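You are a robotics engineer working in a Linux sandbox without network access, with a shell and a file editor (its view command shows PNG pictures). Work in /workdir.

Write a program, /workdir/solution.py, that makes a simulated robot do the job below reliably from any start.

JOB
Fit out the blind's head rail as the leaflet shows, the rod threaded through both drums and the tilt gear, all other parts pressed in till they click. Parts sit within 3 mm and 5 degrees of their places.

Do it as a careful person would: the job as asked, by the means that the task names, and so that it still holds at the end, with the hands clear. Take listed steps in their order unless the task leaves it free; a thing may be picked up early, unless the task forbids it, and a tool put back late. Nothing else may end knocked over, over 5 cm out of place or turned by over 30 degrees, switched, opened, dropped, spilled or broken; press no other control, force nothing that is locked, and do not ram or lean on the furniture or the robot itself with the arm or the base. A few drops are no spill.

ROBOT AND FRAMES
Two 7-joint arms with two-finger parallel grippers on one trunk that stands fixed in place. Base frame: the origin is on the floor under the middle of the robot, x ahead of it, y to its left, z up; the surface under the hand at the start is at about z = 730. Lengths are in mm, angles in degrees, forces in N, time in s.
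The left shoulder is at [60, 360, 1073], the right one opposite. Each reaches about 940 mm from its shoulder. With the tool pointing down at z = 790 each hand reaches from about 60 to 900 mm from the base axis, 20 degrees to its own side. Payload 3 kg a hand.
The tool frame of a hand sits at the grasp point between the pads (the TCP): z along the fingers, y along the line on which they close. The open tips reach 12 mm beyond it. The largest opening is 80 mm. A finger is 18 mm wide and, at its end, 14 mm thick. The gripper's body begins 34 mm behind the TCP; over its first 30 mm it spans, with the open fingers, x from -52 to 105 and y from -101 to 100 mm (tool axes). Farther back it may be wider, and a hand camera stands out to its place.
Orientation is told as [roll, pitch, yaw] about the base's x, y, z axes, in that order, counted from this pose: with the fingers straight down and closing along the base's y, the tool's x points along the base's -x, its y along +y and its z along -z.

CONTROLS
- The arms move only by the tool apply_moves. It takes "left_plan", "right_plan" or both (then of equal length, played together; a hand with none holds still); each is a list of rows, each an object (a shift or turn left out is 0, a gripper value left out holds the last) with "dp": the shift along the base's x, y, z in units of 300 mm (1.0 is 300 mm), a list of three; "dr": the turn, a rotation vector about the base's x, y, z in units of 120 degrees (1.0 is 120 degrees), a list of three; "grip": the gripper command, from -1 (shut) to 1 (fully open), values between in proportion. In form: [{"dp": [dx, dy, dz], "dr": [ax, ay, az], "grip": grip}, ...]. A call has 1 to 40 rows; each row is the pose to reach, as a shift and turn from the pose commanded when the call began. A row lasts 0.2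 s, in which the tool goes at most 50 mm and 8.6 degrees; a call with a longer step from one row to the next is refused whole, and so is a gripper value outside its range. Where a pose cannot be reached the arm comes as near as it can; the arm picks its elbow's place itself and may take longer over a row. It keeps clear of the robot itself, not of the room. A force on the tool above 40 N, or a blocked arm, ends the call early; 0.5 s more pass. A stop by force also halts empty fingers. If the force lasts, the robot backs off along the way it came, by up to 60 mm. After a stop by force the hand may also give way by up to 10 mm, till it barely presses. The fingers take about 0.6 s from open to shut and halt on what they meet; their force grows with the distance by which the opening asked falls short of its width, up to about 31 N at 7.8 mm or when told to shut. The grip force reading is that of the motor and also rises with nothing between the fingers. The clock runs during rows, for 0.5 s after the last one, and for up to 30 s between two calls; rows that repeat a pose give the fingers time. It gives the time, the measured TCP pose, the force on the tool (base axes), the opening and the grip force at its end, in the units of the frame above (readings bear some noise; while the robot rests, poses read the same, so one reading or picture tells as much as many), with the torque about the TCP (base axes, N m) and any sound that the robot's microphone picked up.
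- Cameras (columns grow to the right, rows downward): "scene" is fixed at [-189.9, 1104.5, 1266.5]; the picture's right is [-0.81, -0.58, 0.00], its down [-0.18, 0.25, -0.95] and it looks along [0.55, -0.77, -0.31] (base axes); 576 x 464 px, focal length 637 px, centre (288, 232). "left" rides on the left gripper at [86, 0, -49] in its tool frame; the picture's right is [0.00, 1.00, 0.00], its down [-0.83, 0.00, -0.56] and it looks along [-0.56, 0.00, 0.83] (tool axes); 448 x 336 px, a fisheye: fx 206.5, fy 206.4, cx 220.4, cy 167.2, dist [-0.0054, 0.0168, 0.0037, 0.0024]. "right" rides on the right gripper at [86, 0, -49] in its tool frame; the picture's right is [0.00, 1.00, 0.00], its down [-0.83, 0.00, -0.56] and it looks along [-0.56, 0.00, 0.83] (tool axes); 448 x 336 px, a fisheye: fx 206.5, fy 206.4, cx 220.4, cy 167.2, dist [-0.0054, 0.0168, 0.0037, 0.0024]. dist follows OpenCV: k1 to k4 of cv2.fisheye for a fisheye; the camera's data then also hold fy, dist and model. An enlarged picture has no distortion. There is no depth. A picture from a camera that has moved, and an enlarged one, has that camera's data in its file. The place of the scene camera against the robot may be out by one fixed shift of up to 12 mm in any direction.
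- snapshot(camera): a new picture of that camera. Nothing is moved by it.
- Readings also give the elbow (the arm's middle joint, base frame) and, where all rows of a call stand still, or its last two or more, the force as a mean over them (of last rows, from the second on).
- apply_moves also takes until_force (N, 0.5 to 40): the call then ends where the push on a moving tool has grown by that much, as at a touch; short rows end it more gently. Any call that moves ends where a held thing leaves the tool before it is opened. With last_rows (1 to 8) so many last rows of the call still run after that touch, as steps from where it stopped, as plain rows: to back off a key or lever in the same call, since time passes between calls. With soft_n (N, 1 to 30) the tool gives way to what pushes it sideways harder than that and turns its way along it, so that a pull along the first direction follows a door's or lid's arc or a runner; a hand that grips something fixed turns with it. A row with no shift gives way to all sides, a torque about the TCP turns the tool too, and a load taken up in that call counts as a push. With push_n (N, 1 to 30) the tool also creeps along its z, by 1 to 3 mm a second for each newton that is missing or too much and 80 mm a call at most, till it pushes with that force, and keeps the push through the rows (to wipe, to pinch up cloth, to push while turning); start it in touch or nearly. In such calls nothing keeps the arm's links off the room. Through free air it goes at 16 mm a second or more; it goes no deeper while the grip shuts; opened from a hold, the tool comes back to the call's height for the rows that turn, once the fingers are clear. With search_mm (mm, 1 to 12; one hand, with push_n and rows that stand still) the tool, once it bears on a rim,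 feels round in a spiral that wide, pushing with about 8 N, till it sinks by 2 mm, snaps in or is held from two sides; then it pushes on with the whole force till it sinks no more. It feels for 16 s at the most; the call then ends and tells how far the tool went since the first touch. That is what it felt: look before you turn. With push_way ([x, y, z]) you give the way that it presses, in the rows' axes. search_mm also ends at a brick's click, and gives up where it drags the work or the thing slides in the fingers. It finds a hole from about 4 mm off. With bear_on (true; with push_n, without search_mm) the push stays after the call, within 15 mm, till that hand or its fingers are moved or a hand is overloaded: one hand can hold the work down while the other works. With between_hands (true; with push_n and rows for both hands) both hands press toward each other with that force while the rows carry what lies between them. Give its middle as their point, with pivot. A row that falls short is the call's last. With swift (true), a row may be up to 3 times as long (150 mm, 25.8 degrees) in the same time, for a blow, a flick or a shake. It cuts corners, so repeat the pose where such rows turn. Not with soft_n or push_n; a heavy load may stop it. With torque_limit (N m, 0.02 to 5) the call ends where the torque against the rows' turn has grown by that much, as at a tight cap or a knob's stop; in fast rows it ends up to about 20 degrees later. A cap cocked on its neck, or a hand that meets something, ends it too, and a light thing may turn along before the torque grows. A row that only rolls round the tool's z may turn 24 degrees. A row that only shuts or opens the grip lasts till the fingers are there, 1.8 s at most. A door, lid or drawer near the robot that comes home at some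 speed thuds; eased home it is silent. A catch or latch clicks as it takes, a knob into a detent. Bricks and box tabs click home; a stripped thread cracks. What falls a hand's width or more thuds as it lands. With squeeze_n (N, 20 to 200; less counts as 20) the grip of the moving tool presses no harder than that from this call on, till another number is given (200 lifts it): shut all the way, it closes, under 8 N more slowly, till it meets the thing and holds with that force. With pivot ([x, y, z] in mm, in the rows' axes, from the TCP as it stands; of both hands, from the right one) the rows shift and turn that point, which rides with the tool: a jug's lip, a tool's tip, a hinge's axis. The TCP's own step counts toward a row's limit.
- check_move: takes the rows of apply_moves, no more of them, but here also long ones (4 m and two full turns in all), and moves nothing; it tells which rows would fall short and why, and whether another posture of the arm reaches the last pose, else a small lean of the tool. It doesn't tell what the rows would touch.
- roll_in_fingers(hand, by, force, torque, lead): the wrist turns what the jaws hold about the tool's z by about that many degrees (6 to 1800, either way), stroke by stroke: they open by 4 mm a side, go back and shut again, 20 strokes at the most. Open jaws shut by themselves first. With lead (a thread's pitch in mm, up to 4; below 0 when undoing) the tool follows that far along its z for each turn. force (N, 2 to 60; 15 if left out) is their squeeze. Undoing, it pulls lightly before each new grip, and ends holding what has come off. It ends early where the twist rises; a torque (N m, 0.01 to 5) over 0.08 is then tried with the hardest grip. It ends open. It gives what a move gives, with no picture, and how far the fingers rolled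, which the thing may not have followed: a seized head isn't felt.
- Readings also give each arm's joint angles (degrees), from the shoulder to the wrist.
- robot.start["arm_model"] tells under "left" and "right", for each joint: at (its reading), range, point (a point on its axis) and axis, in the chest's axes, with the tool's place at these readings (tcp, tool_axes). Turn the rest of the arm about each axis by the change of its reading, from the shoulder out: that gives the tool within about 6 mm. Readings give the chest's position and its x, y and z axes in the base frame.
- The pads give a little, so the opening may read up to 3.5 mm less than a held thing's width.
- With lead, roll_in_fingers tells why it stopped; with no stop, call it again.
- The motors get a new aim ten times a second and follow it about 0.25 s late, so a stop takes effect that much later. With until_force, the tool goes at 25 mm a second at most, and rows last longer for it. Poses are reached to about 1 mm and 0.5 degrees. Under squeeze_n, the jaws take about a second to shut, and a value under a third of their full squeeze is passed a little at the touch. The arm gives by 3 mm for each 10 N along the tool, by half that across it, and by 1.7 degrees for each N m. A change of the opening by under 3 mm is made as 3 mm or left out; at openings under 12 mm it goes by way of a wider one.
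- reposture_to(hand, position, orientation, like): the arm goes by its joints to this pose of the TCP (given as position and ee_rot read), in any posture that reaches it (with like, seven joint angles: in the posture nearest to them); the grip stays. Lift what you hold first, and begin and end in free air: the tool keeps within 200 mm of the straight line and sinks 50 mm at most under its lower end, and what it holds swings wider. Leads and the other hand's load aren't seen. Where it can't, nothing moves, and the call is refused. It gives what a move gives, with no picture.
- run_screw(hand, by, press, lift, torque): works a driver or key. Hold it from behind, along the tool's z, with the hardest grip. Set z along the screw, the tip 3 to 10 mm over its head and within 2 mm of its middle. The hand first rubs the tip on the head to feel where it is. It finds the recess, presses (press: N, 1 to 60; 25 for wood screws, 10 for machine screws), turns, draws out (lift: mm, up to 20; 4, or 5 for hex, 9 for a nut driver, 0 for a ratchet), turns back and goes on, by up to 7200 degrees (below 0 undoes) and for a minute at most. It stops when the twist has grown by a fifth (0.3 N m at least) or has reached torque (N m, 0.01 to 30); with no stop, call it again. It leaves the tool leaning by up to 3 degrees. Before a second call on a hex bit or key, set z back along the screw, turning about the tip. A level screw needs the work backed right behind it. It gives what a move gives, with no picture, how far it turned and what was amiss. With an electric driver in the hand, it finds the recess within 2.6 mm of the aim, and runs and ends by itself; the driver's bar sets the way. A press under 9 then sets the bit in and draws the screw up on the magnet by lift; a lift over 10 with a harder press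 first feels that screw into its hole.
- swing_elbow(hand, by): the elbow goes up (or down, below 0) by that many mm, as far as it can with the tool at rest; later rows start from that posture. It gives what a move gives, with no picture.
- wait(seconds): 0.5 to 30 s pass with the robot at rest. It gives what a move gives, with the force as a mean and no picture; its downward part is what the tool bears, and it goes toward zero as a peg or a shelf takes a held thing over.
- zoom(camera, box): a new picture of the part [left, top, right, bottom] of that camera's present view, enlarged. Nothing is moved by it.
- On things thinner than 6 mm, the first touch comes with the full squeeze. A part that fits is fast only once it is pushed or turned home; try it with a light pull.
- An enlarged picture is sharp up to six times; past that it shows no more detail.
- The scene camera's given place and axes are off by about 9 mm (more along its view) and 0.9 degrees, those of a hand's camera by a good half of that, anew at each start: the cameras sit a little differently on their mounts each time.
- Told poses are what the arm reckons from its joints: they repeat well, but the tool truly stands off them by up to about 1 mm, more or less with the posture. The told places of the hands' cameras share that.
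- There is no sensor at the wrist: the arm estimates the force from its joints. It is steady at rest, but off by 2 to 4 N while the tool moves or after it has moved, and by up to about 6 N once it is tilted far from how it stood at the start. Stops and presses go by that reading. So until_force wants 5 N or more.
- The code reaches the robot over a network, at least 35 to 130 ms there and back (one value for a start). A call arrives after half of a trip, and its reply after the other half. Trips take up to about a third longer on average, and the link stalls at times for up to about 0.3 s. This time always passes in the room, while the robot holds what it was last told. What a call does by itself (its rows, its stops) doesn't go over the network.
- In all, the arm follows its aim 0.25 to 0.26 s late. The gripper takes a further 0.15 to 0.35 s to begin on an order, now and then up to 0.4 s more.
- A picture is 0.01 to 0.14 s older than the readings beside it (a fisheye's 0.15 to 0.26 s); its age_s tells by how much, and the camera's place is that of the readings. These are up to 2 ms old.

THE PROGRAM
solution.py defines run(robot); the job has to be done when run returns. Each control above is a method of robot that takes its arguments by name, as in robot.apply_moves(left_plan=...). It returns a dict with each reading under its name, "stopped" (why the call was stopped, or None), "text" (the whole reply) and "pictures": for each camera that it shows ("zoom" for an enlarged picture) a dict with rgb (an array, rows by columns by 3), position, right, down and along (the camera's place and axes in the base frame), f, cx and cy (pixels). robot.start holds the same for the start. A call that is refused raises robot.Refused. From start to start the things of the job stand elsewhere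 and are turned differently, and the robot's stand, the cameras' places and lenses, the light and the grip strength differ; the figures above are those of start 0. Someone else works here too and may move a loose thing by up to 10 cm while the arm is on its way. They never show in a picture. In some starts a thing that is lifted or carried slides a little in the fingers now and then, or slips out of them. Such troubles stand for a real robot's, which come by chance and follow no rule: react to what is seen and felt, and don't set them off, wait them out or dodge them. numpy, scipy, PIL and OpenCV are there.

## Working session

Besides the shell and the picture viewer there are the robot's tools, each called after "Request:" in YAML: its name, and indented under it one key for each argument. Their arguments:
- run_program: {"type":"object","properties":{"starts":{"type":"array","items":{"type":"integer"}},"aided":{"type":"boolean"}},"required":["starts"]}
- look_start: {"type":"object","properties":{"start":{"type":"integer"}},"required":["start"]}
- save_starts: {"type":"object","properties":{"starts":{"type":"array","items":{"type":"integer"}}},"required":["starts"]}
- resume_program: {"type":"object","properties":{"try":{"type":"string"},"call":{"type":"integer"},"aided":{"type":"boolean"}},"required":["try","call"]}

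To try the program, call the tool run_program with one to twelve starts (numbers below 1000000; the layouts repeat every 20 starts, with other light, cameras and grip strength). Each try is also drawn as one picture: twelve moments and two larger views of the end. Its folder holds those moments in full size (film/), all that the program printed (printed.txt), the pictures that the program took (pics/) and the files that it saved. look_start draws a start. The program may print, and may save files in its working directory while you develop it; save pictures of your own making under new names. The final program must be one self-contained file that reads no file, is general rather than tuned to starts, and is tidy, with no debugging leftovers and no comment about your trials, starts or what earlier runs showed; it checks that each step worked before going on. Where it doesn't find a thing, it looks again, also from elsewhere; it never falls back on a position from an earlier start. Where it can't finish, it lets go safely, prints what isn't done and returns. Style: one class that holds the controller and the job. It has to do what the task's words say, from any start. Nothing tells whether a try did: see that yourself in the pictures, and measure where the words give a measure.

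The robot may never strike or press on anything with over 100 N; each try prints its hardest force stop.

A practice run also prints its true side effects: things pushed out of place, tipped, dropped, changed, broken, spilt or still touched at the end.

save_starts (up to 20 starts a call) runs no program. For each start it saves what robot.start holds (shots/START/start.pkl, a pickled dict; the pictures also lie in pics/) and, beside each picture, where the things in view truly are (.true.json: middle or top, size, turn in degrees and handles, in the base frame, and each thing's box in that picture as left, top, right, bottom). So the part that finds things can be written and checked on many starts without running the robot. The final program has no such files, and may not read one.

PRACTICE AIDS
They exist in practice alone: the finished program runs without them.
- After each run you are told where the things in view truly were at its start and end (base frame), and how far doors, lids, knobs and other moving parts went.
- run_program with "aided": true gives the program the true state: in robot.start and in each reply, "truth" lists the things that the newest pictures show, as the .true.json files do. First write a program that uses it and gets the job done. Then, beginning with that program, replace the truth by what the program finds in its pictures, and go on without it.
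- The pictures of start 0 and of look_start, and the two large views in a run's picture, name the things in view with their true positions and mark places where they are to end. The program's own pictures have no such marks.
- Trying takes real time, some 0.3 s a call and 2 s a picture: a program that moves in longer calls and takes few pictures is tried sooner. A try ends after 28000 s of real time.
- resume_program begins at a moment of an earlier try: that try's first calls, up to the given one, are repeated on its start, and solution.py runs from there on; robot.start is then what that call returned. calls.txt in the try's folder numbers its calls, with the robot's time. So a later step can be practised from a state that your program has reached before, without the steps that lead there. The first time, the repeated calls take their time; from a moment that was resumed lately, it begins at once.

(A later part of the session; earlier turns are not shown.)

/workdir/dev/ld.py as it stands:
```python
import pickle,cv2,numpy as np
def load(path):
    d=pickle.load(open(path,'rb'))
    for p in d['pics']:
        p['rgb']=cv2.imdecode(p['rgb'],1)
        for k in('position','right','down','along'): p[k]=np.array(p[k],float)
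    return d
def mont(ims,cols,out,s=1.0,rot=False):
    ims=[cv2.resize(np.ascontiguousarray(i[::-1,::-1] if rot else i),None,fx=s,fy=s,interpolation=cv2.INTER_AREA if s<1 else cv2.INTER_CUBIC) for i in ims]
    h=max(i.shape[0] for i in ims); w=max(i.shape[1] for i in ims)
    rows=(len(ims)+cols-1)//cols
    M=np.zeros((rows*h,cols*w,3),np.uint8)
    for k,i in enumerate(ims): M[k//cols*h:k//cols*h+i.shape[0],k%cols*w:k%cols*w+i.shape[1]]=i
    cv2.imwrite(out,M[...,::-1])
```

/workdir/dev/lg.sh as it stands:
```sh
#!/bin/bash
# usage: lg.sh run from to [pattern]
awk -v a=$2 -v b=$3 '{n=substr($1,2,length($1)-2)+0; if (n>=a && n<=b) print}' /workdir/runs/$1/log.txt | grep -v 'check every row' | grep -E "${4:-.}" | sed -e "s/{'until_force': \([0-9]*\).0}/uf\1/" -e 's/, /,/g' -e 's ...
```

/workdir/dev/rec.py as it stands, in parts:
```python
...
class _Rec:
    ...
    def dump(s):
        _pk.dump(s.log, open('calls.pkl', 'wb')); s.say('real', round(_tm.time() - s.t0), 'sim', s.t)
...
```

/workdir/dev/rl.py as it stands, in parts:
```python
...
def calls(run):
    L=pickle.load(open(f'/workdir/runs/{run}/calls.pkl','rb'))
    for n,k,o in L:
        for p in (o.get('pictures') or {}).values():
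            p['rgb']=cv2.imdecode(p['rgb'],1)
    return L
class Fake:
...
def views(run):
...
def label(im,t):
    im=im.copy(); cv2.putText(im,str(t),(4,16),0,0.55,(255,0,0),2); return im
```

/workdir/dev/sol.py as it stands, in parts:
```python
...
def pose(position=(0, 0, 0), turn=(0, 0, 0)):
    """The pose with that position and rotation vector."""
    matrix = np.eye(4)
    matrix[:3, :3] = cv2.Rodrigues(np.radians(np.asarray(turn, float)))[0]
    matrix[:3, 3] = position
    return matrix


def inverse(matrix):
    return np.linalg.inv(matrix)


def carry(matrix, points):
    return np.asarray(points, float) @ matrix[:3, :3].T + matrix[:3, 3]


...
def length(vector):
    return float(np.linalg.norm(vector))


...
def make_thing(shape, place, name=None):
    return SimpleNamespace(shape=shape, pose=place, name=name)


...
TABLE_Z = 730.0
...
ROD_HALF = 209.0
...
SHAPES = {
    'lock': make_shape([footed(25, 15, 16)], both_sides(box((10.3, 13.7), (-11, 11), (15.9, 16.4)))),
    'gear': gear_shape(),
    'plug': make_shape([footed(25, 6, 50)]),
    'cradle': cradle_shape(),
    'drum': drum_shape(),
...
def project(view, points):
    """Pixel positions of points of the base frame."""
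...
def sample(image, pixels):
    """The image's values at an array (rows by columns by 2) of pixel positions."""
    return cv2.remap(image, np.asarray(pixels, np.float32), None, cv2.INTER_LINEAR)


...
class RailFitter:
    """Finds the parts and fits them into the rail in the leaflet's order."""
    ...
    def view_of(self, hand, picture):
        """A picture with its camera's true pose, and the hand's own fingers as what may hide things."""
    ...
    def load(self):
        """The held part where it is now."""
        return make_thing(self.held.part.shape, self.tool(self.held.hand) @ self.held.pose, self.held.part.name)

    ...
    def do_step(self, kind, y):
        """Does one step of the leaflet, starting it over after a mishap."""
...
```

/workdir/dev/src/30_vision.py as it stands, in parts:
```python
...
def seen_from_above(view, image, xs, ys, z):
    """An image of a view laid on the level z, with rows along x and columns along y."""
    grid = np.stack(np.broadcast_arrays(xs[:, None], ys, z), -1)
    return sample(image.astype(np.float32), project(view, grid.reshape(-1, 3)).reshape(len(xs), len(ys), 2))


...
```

```bash
cd /workdir/dev && cat > replay.py <<'E'
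"""Replay a recorded run through the program (as long as it makes the same kinds of calls)."""
from rl import *
import sol
class Done(Exception): pass
class Player:
    class Refused(Exception): pass
    def __init__(s,L,i): s.L=L; s.i=i; s.start=L[0][2]
    def __getattr__(s,name):
        def call(**kw):
            s.i+=1
            if s.i>=len(s.L) or s.L[s.i][0]!=name: raise Done(f'{s.i} {name}')
            o=s.L[s.i][2]
            if 'refused' in o: raise s.Refused(o['refused'])
            return o
        return call
def job_at(run,step):
    """job restored at the beginning of that step number"""
    L=calls(run); st=pickle.load(open(f'/workdir/runs/{run}/state.pkl','rb'))
    i,s=list(st['states'].items())[step]
    job=RailFitter(Player(L,i))
    mk=lambda T:[make_thing(SHAPES[t[0]],np.array(t[1]),t[0]) for t in T]
    job.mounts,job.casts,job.steps=s['mounts'],s['casts'],s['steps']
    job.fixtures,job.loose,job.fitted=mk(s['things']),mk(s['loose']),mk(s['fitted'])
    job.board,job.rail,job.rests=job.fixtures[:3]
    job.lenses={h:SimpleNamespace(rgb=np.zeros((336,448,3),np.uint8),**w) for h,w in s['lenses'].items()}
    job.readings=s['readings']
    return job
E
cat > t11.py <<'E'
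from replay import *
cases=[]
orig=sol.rod_end
for run in ('012_start2','012_start7'):
    job=job_at(run,7)
    def spy(view,place,end):
        r=orig(view,place,end); cases.append((run,job.robot.i,view,place,end,r)); return r
    sol.rod_end=spy
    try: job.do_step('rod',0)
    except Done as e: print('done',e)
print(len(cases))
pickle.dump([(r,i,{k:v for k,v in vars(w).items() if k!='colours'},p,e,x) for r,i,w,p,e,x in cases],open('out/rodends.pkl','wb'))
E
python3 t11.py; cat > t12.py <<'E'
from rl import *
C=pickle.load(open('out/rodends.pkl','rb'))
ims=[]
for r,i,w,p,e,x in C:
    v=SimpleNamespace(colours={},**w)
    tip=carry(p,(0,e*ROD_HALF,0)); a=np.cross(p[:3,1],tip-v.eye[:3,3]); a/=length(a)
    st=np.arange(-40,30,0.25); la=np.arange(-10,10.1,0.25)
    P=tip+e*st[:,None,None]*p[:3,1]+la[None,:,None]*a
    im=sample(v.rgb,project(v,P.reshape(-1,3)).reshape(len(st),len(la),2))
    cv2.line(im,(0,160),(12,160),(255,0,0),1); k=int(160+4*e*x); cv2.line(im,(68,k),(80,k),(0,0,255),1)
    ims.append(label(im,i))
mont(ims,14,'out/a.png',1.2)
E
python3 t12.py
```

```text
tilt rod: it does not go home
tilt rod: it does not go home
tilt rod: it does not go home
27
```

View /workdir/dev/out/a.png

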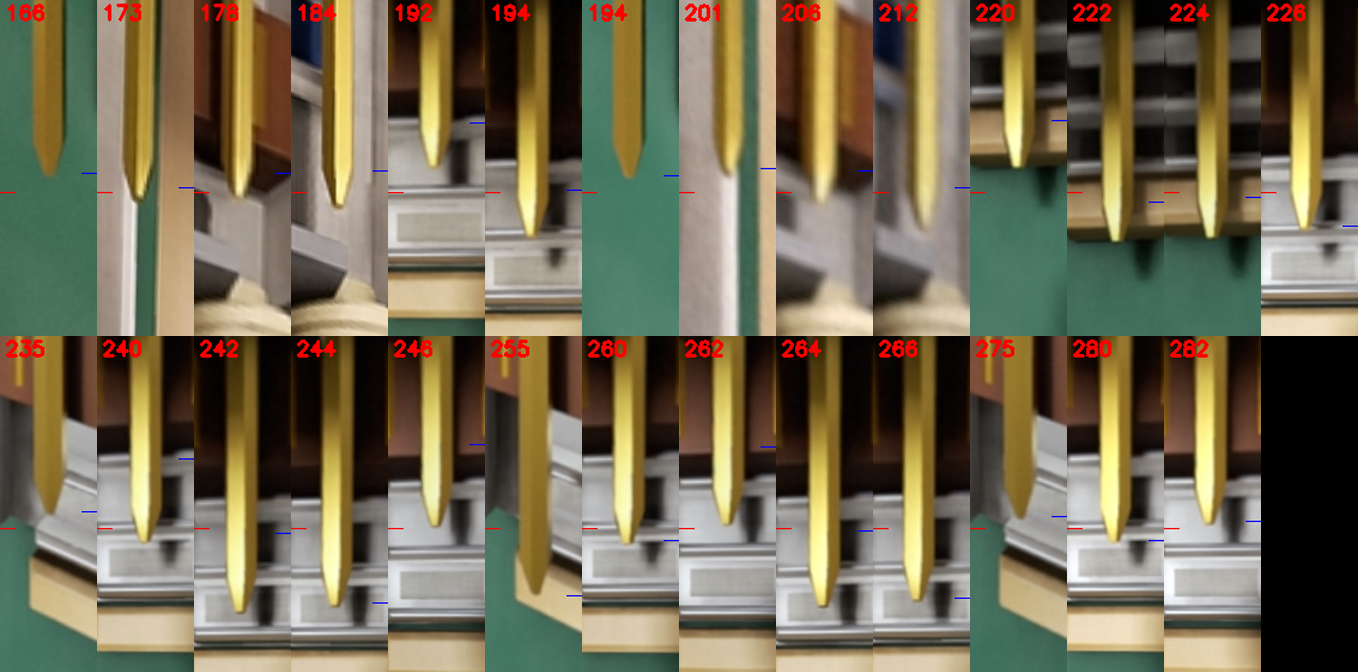

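```bash
cd /workdir/dev && cat > t12.py <<'E'
from rl import *
C=pickle.load(open('out/rodends.pkl','rb'))
def rod_end2(view, place, end):
    tip = carry(place, (0, end * ROD_HALF, 0))
    across = np.cross(place[:3, 1], tip - view.eye[:3, 3])
    steps, sides = np.arange(-45, 45, 0.25), np.arange(-9, 9.1, 0.25)
    points = tip + end * steps[:, None, None] * place[:3, 1] + sides[:, None] * across / length(across)
    strip = sample(view.rgb.astype(np.float32), project(view, points.reshape(-1, 3)).reshape(len(steps), len(sides), 2))
    yellow = strip[..., :2].min(axis=2) - strip[..., 2]
    yellow = np.minimum(yellow, np.median(yellow[:60, 30:43])) if 0 else yellow
    along, aside = np.mgrid[-48:49, -22:23] * 0.25
    inside = (along < 0) & (np.abs(aside) < np.minimum(1 - 0.4 * along, 3.1))
    beyond = ~inside & (np.abs(aside) < 3.1)
    beside = ~inside & ~beyond & (along < 0)
    kernel = inside / inside.sum() - 0.7 * beyond / beyond.sum() - 0.3 * beside / beside.sum()
    score = cv2.matchTemplate(yellow, np.float32(kernel), cv2.TM_CCORR)
    row = np.unravel_index(score.argmax(), score.shape)[0]
    return end * steps[row + 48], strip, yellow, score
ims=[]
for r,i,w,p,e,x in C:
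    v=SimpleNamespace(colours={},**w)
    x,strip,yellow,score=rod_end2(v,p,e)
    im=np.hstack([strip,np.dstack([np.clip(yellow*1.5+40,0,255)]*3)]).astype(np.uint8)[60:300].copy()
    k=int(120+4*e*x); cv2.line(im,(55,k),(92,k),(0,0,255),1)
    ims.append(label(im,f'{i} {score.max():.0f}'))
mont(ims,9,'out/a.png',1.05)
E
python3 t12.py
```

```text
(no output)
```

View /workdir/dev/out/a.png

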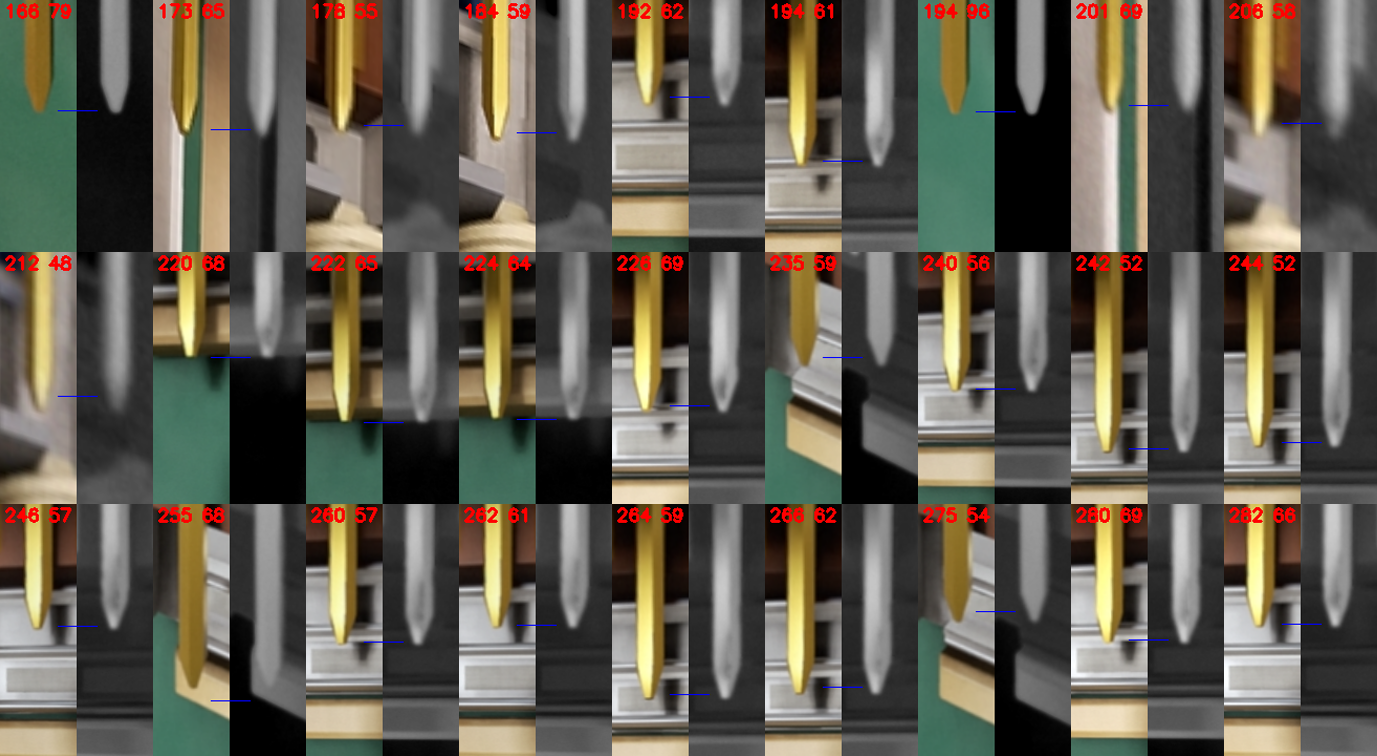

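```bash
cd /workdir/dev && cat > t12.py <<'E'
from rl import *
C=pickle.load(open('out/rodends.pkl','rb'))
def rod_end2(view, place, end):
    tip = carry(place, (0, end * ROD_HALF, 0))
    across = np.cross(place[:3, 1], tip - view.eye[:3, 3])
    steps, sides = np.arange(-45, 45, 0.25), np.arange(-10, 10.1, 0.25)
    points = tip + end * steps[:, None, None] * place[:3, 1] + sides[:, None] * across / length(across)
    strip = sample(view.rgb.astype(np.float32), project(view, points.reshape(-1, 3)).reshape(len(steps), len(sides), 2))
    along, aside = np.mgrid[-48:49, -24:25] * 0.25
    outside = np.maximum(along, np.abs(aside) - np.minimum(1 - 0.38 * along, 3.2))
    steps, allowed = steps[48:-48], 0
    for width, weights in ((6.0, np.where(aside ** 2 < 10, 1, 0.3 * (along < 0))), (1.2, along > -7)):
        bands = [weights * (side * outside > 0) * (np.abs(outside) < width) for side in (-1, 1)]
        kernel = np.float32(bands[0] / bands[0].sum() - bands[1] / bands[1].sum())
        scores = cv2.matchTemplate(strip[..., :2].min(axis=2) - strip[..., 2], kernel, cv2.TM_CCORR).max(axis=1)
        best = steps[np.argmax(scores + allowed)]
        allowed = np.where(np.abs(steps - best) < 5, 0, -np.inf)
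    return end * best, strip, scores.max()
ims=[]
for r,i,w,p,e,x in C:
    v=SimpleNamespace(colours={},**w)
    x,strip,score=rod_end2(v,p,e)
    im=strip.astype(np.uint8)[90:270].copy()
    k=int(90+4*e*x); cv2.line(im,(48,k),(80,k),(0,0,255),1)
    ims.append(label(im,f'{i} {score:.0f}'))
    print(i,round((inverse(v.tool)@p@pose((0,x+e*ROD_HALF,0)))[0,3],1),end='; ')
mont(ims,14,'out/a.png',1.2)
E
python3 t12.py
```

```text
166 -23.4; 173 101.8; 178 75.6; 184 71.7; 192 65.8; 194 65.7; 194 -21.6; 201 98.1; 206 74.0; 212 71.4; 220 66.0; 222 66.6; 224 67.7; 226 66.1; 235 -25.3; 240 73.8; 242 73.8; 244 73.8; 246 73.3; 255 -25.5; 260 74.0; 262 73.7; 264 73.9; 266 73.9; 275 -25.6; 280 73.5; 282 73.3; 
```

View /workdir/dev/out/a.png

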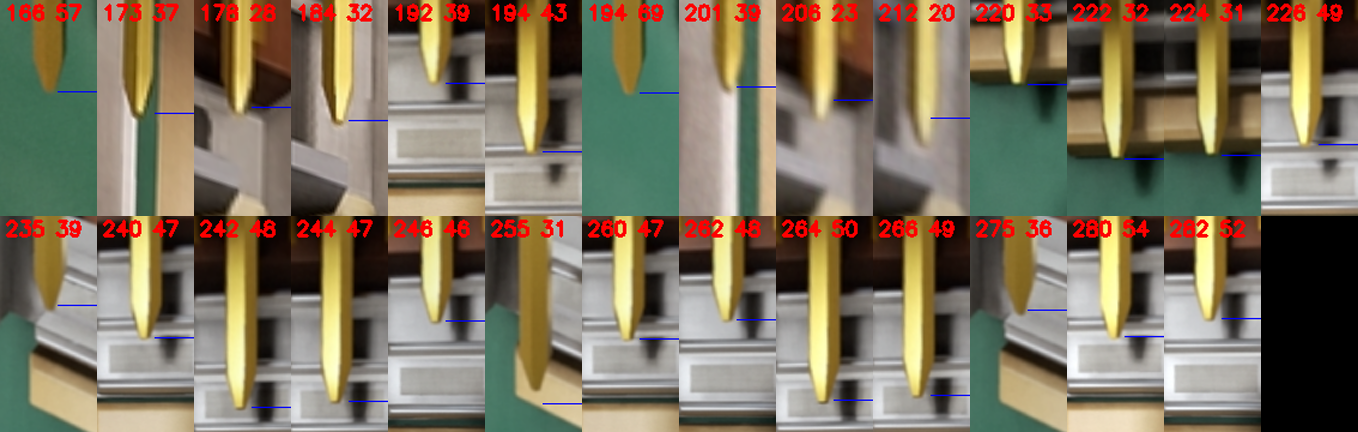

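```bash
cd /workdir/dev && W=200 ./lg.sh 012_start7 0 120 'STEP|rearrange|choose|confirm|in hand|misfit|FOUND gear|PRINT' ; cat > t9.py <<'E'
from rl import *
ims=[]
for run in ('012_start7','012_start2'):
    V,st,L=views(run)
    print(list(V)[:60])
    ids=[i for i in V if V[i].kind=='zoom' and 55<i<100][:6]
    for i in ids: ims.append(label(cv2.resize(V[i].rgb,(336,336)),i))
mont(ims,4,'out/a.png')
E
python3 t9.py
```

```text
[23] STEP lock -175
[48] FOUND gear [714.98,80.02,747.0] [82.67,42.12,42.12] 0
[50] choose -> {hand=right grip={pose=<[0.0,0.0,22.0] [0.0,180.0,0.0]> width=30.00 cost=0.00} opening=44.00} 0.1s
[52] confirm -> None 0.3s
[57] in hand lock moved by <[0.2,-0.1,-0.3] [0.0,0.1,0.1]>
[65] misfit -> 0.16 0.2s
[65] STEP gear 180
[65] choose -> None 0.0s
[65] choose -> None 0.0s
[67] choose -> {hand=left grip={pose=<[0.0,3.0,25.0] [61.9,61.9,-73.7]> width=50.00 cost=0.01} opening=64.00} 0.9s
[69] confirm -> None 0.3s
[74] in hand gear moved by <[0.2,0.0,-0.6] [-0.2,0.0,0.0]>
[79] rearrange -> True 2.6s
[79] choose -> None 0.0s
[80] choose -> {hand=left grip={pose=<[0.0,21.0,34.0] [107.3,107.3,-33.8]> width=50.00 cost=0.79} opening=64.00} 2.2s
[82] confirm -> None 0.3s
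[87] in hand gear moved by <[0.4,-1.0,0.1] [-0.1,-0.0,-0.0]>
[92] rearrange -> True 3.3s
[93] choose -> {hand=left grip={pose=<[0.0,0.0,41.0] [0.0,180.0,0.0]> width=34.00 cost=0.00} opening=48.00} 0.1s
[95] confirm -> None 0.3s
[100] in hand gear moved by <[0.1,-0.3,-0.4] [-0.0,-0.1,-0.1]>
[108] misfit -> 0.08 0.3s
[108] STEP plug 219
[109] choose -> {hand=left grip={pose=<[0.0,0.0,51.5] [127.3,-127.3,-0.0]> width=50.00 cost=0.50} opening=64.00} 0.2s
[111] confirm -> None 0.2s
[116] in hand plug moved by <[-1.0,1.5,-1.6] [1.6,-0.0,-0.1]>
[2, 3, 4, 5, 8, 10, 12, 14, 17, 19, 21, 23, 25, 26, 27, 28, 29, 30, 31, 32, 33, 34, 35, 36, 37, 38, 39, 40, 41, 42, 43, 44, 45, 46, 47, 48, 52, 57, 65, 69, 74, 82, 87, 95, 100, 108, 111, 116, 124, 127, 132, 140, 144, 149, 157, 160, 165, 173, 176, 181]
[2, 3, 4, 5, 8, 10, 12, 14, 17, 19, 21, 23, 25, 26, 27, 28, 29, 30, 31, 32, 33, 34, 35, 36, 37, 38, 39, 40, 41, 42, 43, 44, 48, 53, 61, 65, 70, 78, 81, 86, 94, 97, 102, 110, 115, 120, 128, 132, 137, 145, 148, 153, 161, 163, 164, 166, 172, 173, 177, 178]
```

View /workdir/dev/out/a.png

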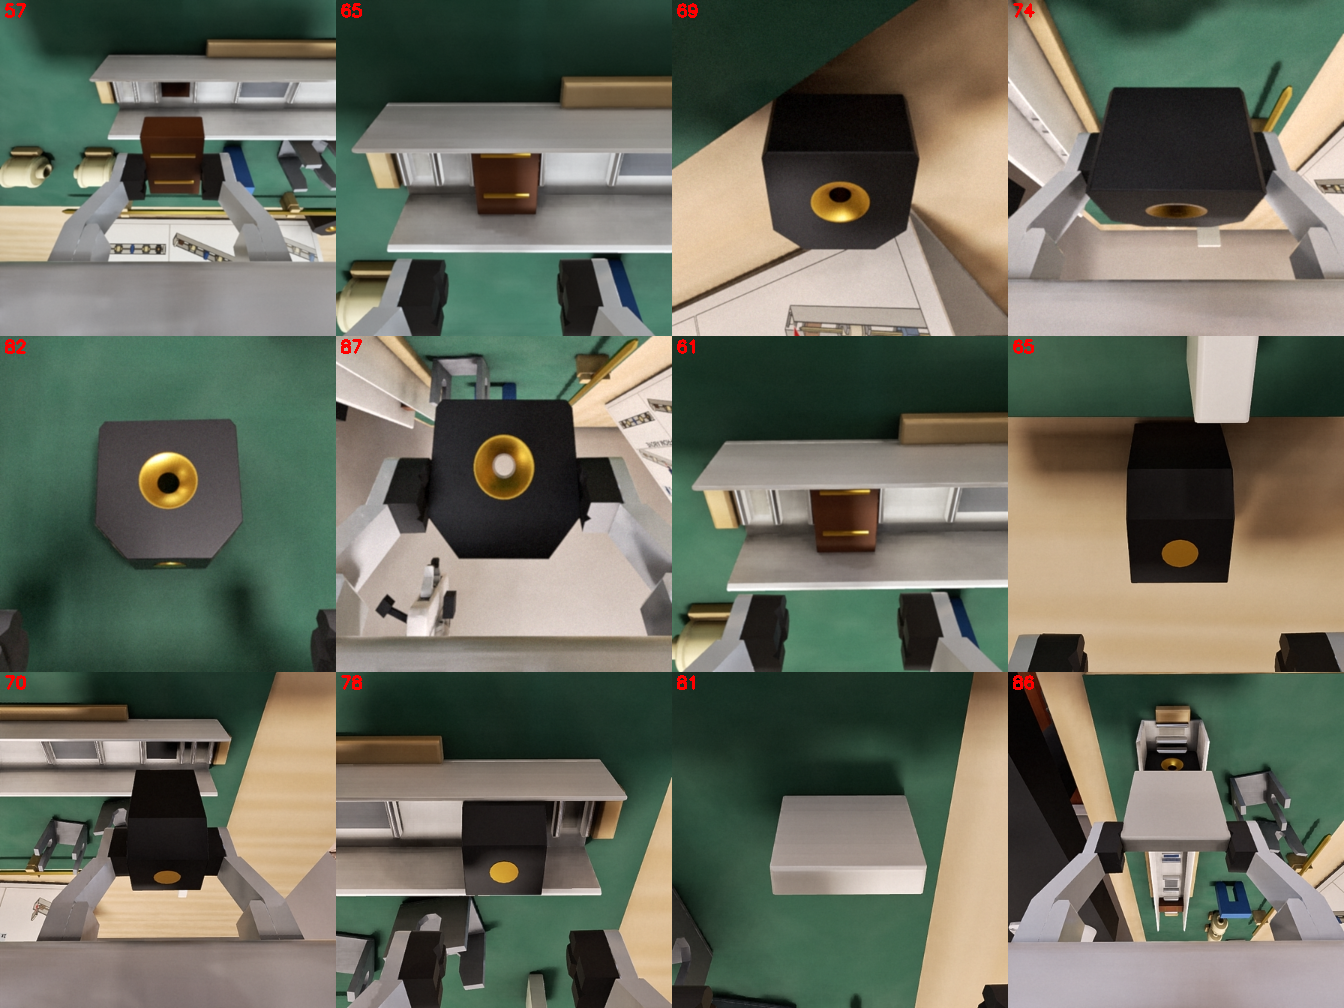

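```bash
cd /workdir/dev && sed -n 1,8p ld.py; cat > t9.py <<'E'
from rl import *
import json,glob
ims=[]
for s in range(20):
    st=pickle.load(open(f'/workdir/shots/{s}/start.pkl','rb'))
    T={}
    for f in glob.glob(f'/workdir/shots/{s}/pics/*.true.json'):
        d=json.load(open(f))
        for t in (d if isinstance(d,list) else d.get('things',[])): T[t['name']]=t
    if s==0: print(T['tilt rod'])
    r=T['tilt rod']; m=[v for k,v in r.items() if 'middle' in k][0]
    b=np.array(m[:2])-(121,0)
    job=RailFitter(Fake(st)); v=job.view_of('right',st['pictures']['right'])
    xs,ys=b[0]+np.arange(-350,700,5.),b[1]+np.arange(-900,-200,5.)
    im=seen_from_above(v,v.rgb,xs,ys,TABLE_Z).astype(np.uint8).copy()
    cv2.line(im,(55,0),(55,20),(255,0,0),1);cv2.line(im,(55,100),(55,120),(255,0,0),1)
    ims.append(label(im,f'{s} {b[0]:.0f},{b[1]:.0f}'))
mont(ims,10,'out/a.png',1)
for run in ('012_start2','012_start7','011_start1'):
    L=calls(run); E=np.array([o['right_elbow'] for n,k,o in L if 'right_elbow' in o]); print(run,E.min(0),E.max(0))
E
python3 t9.py; cd ..;  W=120 dev/lg.sh 012_start2 222 430 'register' | tr '\n' ' ' | sed 's/register -> //g; s/ 0.[0-9]s//g'
```

```text
import pickle,cv2,numpy as np
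def load(path):
    d=pickle.load(open(path,'rb'))
    for p in d['pics']:
        p['rgb']=cv2.imdecode(p['rgb'],1)
        for k in('position','right','down','along'): p[k]=np.array(p[k],float)
    return d
def mont(ims,cols,out,s=1.0,rot=False):
{'name': 'tilt rod', 'centre': [541.0, 67.0, 769.0], 'size': [418.0, 7.0, 7.0], 'yaw': -90.0, 'tilt': 15, 'foot_top_z': [765.0, 774.0], 'box': [1, 126, 136, 144]}
[222] <[1.8,-0.8,-0.4] [-0.0,-0.0,-0.1]> [228] <[1.8,2.6,0.6] [0.1,-0.0,-0.3]> [234] <[1.5,-1.4,-0.5] [-0.0,-0.0,-0.0]> [253] <[1.0,-0.1,-0.1] [0.0,-0.0,-0.1]> [259] <[1.9,-1.0,0.1] [-0.0,0.0,0.0]> [265] <[1.1,-2.3,-0.2] [-0.1,-0.0,0.2]> [284] <[-0.6,-0.1,-0.5] [-0.0,-0.0,-0.0]> [290] <[-0.8,1.3,-0.1] [0.0,-0.0,-0.1]> [296] <[-0.3,1.3,0.1] [0.0,-0.0,-0.1]> [317] <[-0.8,1.0,-0.6] [-0.0,-0.0,-0.1]> [323] <[-0.8,0.6,-0.2] [-0.0,0.0,0.0]> [329] <[-0.8,1.6,0.0] [0.0,-0.0,-0.1]> [348] <[-0.8,1.2,0.0] [0.0,-0.0,-0.0]> [354] <[-0.8,1.0,0.0] [0.0,-0.0,-0.0]> [360] <[-0.6,1.4,-0.3] [-0.0,-0.0,-0.1]> [379] <[-1.3,0.4,-0.7] [-0.0,-0.0,-0.1]> [385] <[-0.8,1.6,0.1] [0.0,0.0,-0.1]> [391] <[-0.8,1.6,-0.4] [-0.0,-0.0,-0.1]> [410] <[-0.3,2.0,-0.0] [0.0,-0.0,-0.1]> [416] <[-0.5,1.0,-0.4] [-0.0,0.0,0.1]> [422] <[-0.8,0.7,-0.1] [-0.0,0.0,0.0]> Traceback (most recent call last):
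  File "/workdir/dev/t9.py", line 11, in <module>
    r=T['tilt rod']; m=[v for k,v in r.items() if 'middle' in k][0]
                       ~~~~~~~~~~~~~~~~~~~~~~~~~~~~~~~~~~~~~~~~~^^^
IndexError: list index out of range
```

View /workdir/dev/out/a.png

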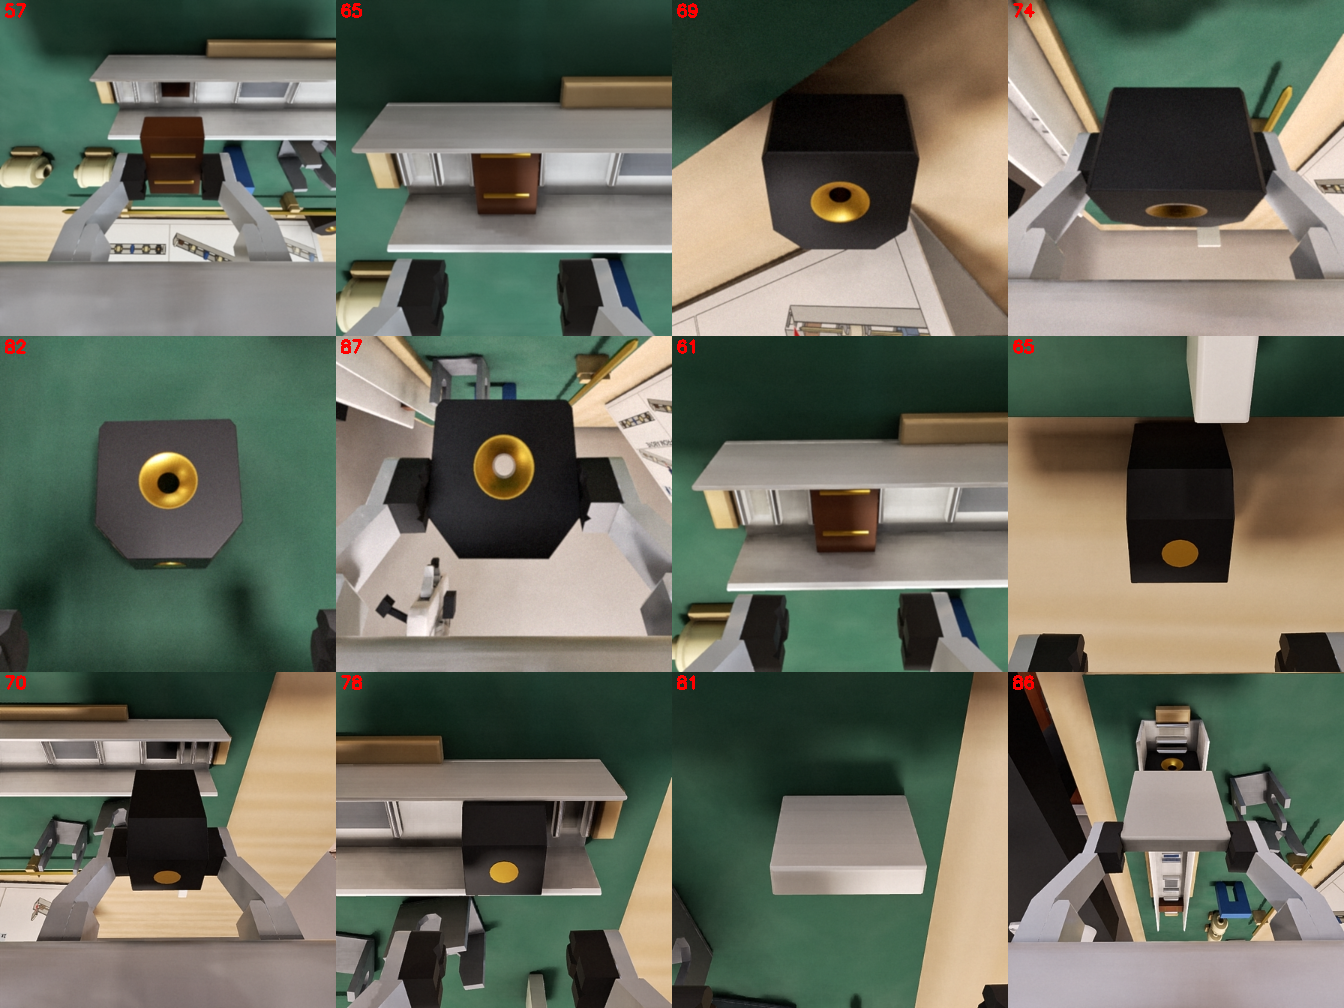

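```bash
cd /workdir/dev && sed -i "s/m=\[v for k,v in r.items() if 'middle' in k\]\[0\]/m=r['centre']/; /if s==0/d" t9.py && python3 t9.py; cd ..;  W=75 dev/lg.sh 012_start2 222 434 'stopped' | awk '{print $1,$5,$7}' | tr '\n' ' '; cd dev; cat > t13.py <<'E'
from rl import *
V,st,L=views('012_start2')
ids=[222,228,234,253,259,265,284,290,296,317,348,422]
mont([label(cv2.resize(V[i].rgb,(224,224)),i) for i in ids],6,'out/b.png')
E
python3 t13.py
```

```text
012_start2 [ -51. -461. 1279.] [ 277.9 -116.  1398.2]
012_start7 [ -59.  -437.1 1272. ] [ 305.  -151.9 1399.1]
011_start1 [-112.1 -421.  1227.9] [ 338.8  -98.1 1388. ]
[226] p[338.4,-170.2,820.5] F[2.6,1.9,0.7] [232] p[338.3,-170.9,820.3] F[3.1,2.5,-0.4] [238] p[337.8,-170.9,820.1] F[1.4,2.6,2.0] [257] p[338.1,-170.8,820.4] F[4.8,0.5,-4.6] [263] p[337.6,-170.3,819.7] F[4.8,1.9,-4.1] [269] p[338.4,-169.9,816.9] F[-7.3,-2.2,18.2] [288] p[340.1,-172.5,833.9] F[-0.2,0.4,2.5] [294] p[340.9,-172.9,833.7] F[-1.0,-0.6,2.1] [300] p[342.2,-173.1,833.6] F[0.1,0.8,3.1] [321] p[340.9,-172.8,833.3] F[-0.5,0.8,1.8] [327] p[341.2,-172.4,833.3] F[-0.1,1.5,2.3] [333] p[341.6,-172.6,833.4] F[-1.3,1.3,3.2] [352] p[338.8,-172.8,836.5] F[0.4,1.5,2.9] [358] p[341.0,-173.2,836.8] F[-1.2,1.2,1.3] [364] p[341.0,-172.9,836.8] F[-1.2,-0.1,1.9] [383] p[340.4,-172.0,833.4] F[-0.7,1.3,1.1] [389] p[341.4,-173.5,833.1] F[-0.3,1.1,2.9] [395] p[341.5,-172.3,832.7] F[0.0,1.5,2.4] [414] p[339.9,-172.9,833.0] F[0.5,1.6,3.8] [420] p[340.3,-174.6,833.3] F[-0.7,0.7,1.7] [426] p[340.4,-173.7,833.2] F[-0.4,0.9,2.6] 
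```

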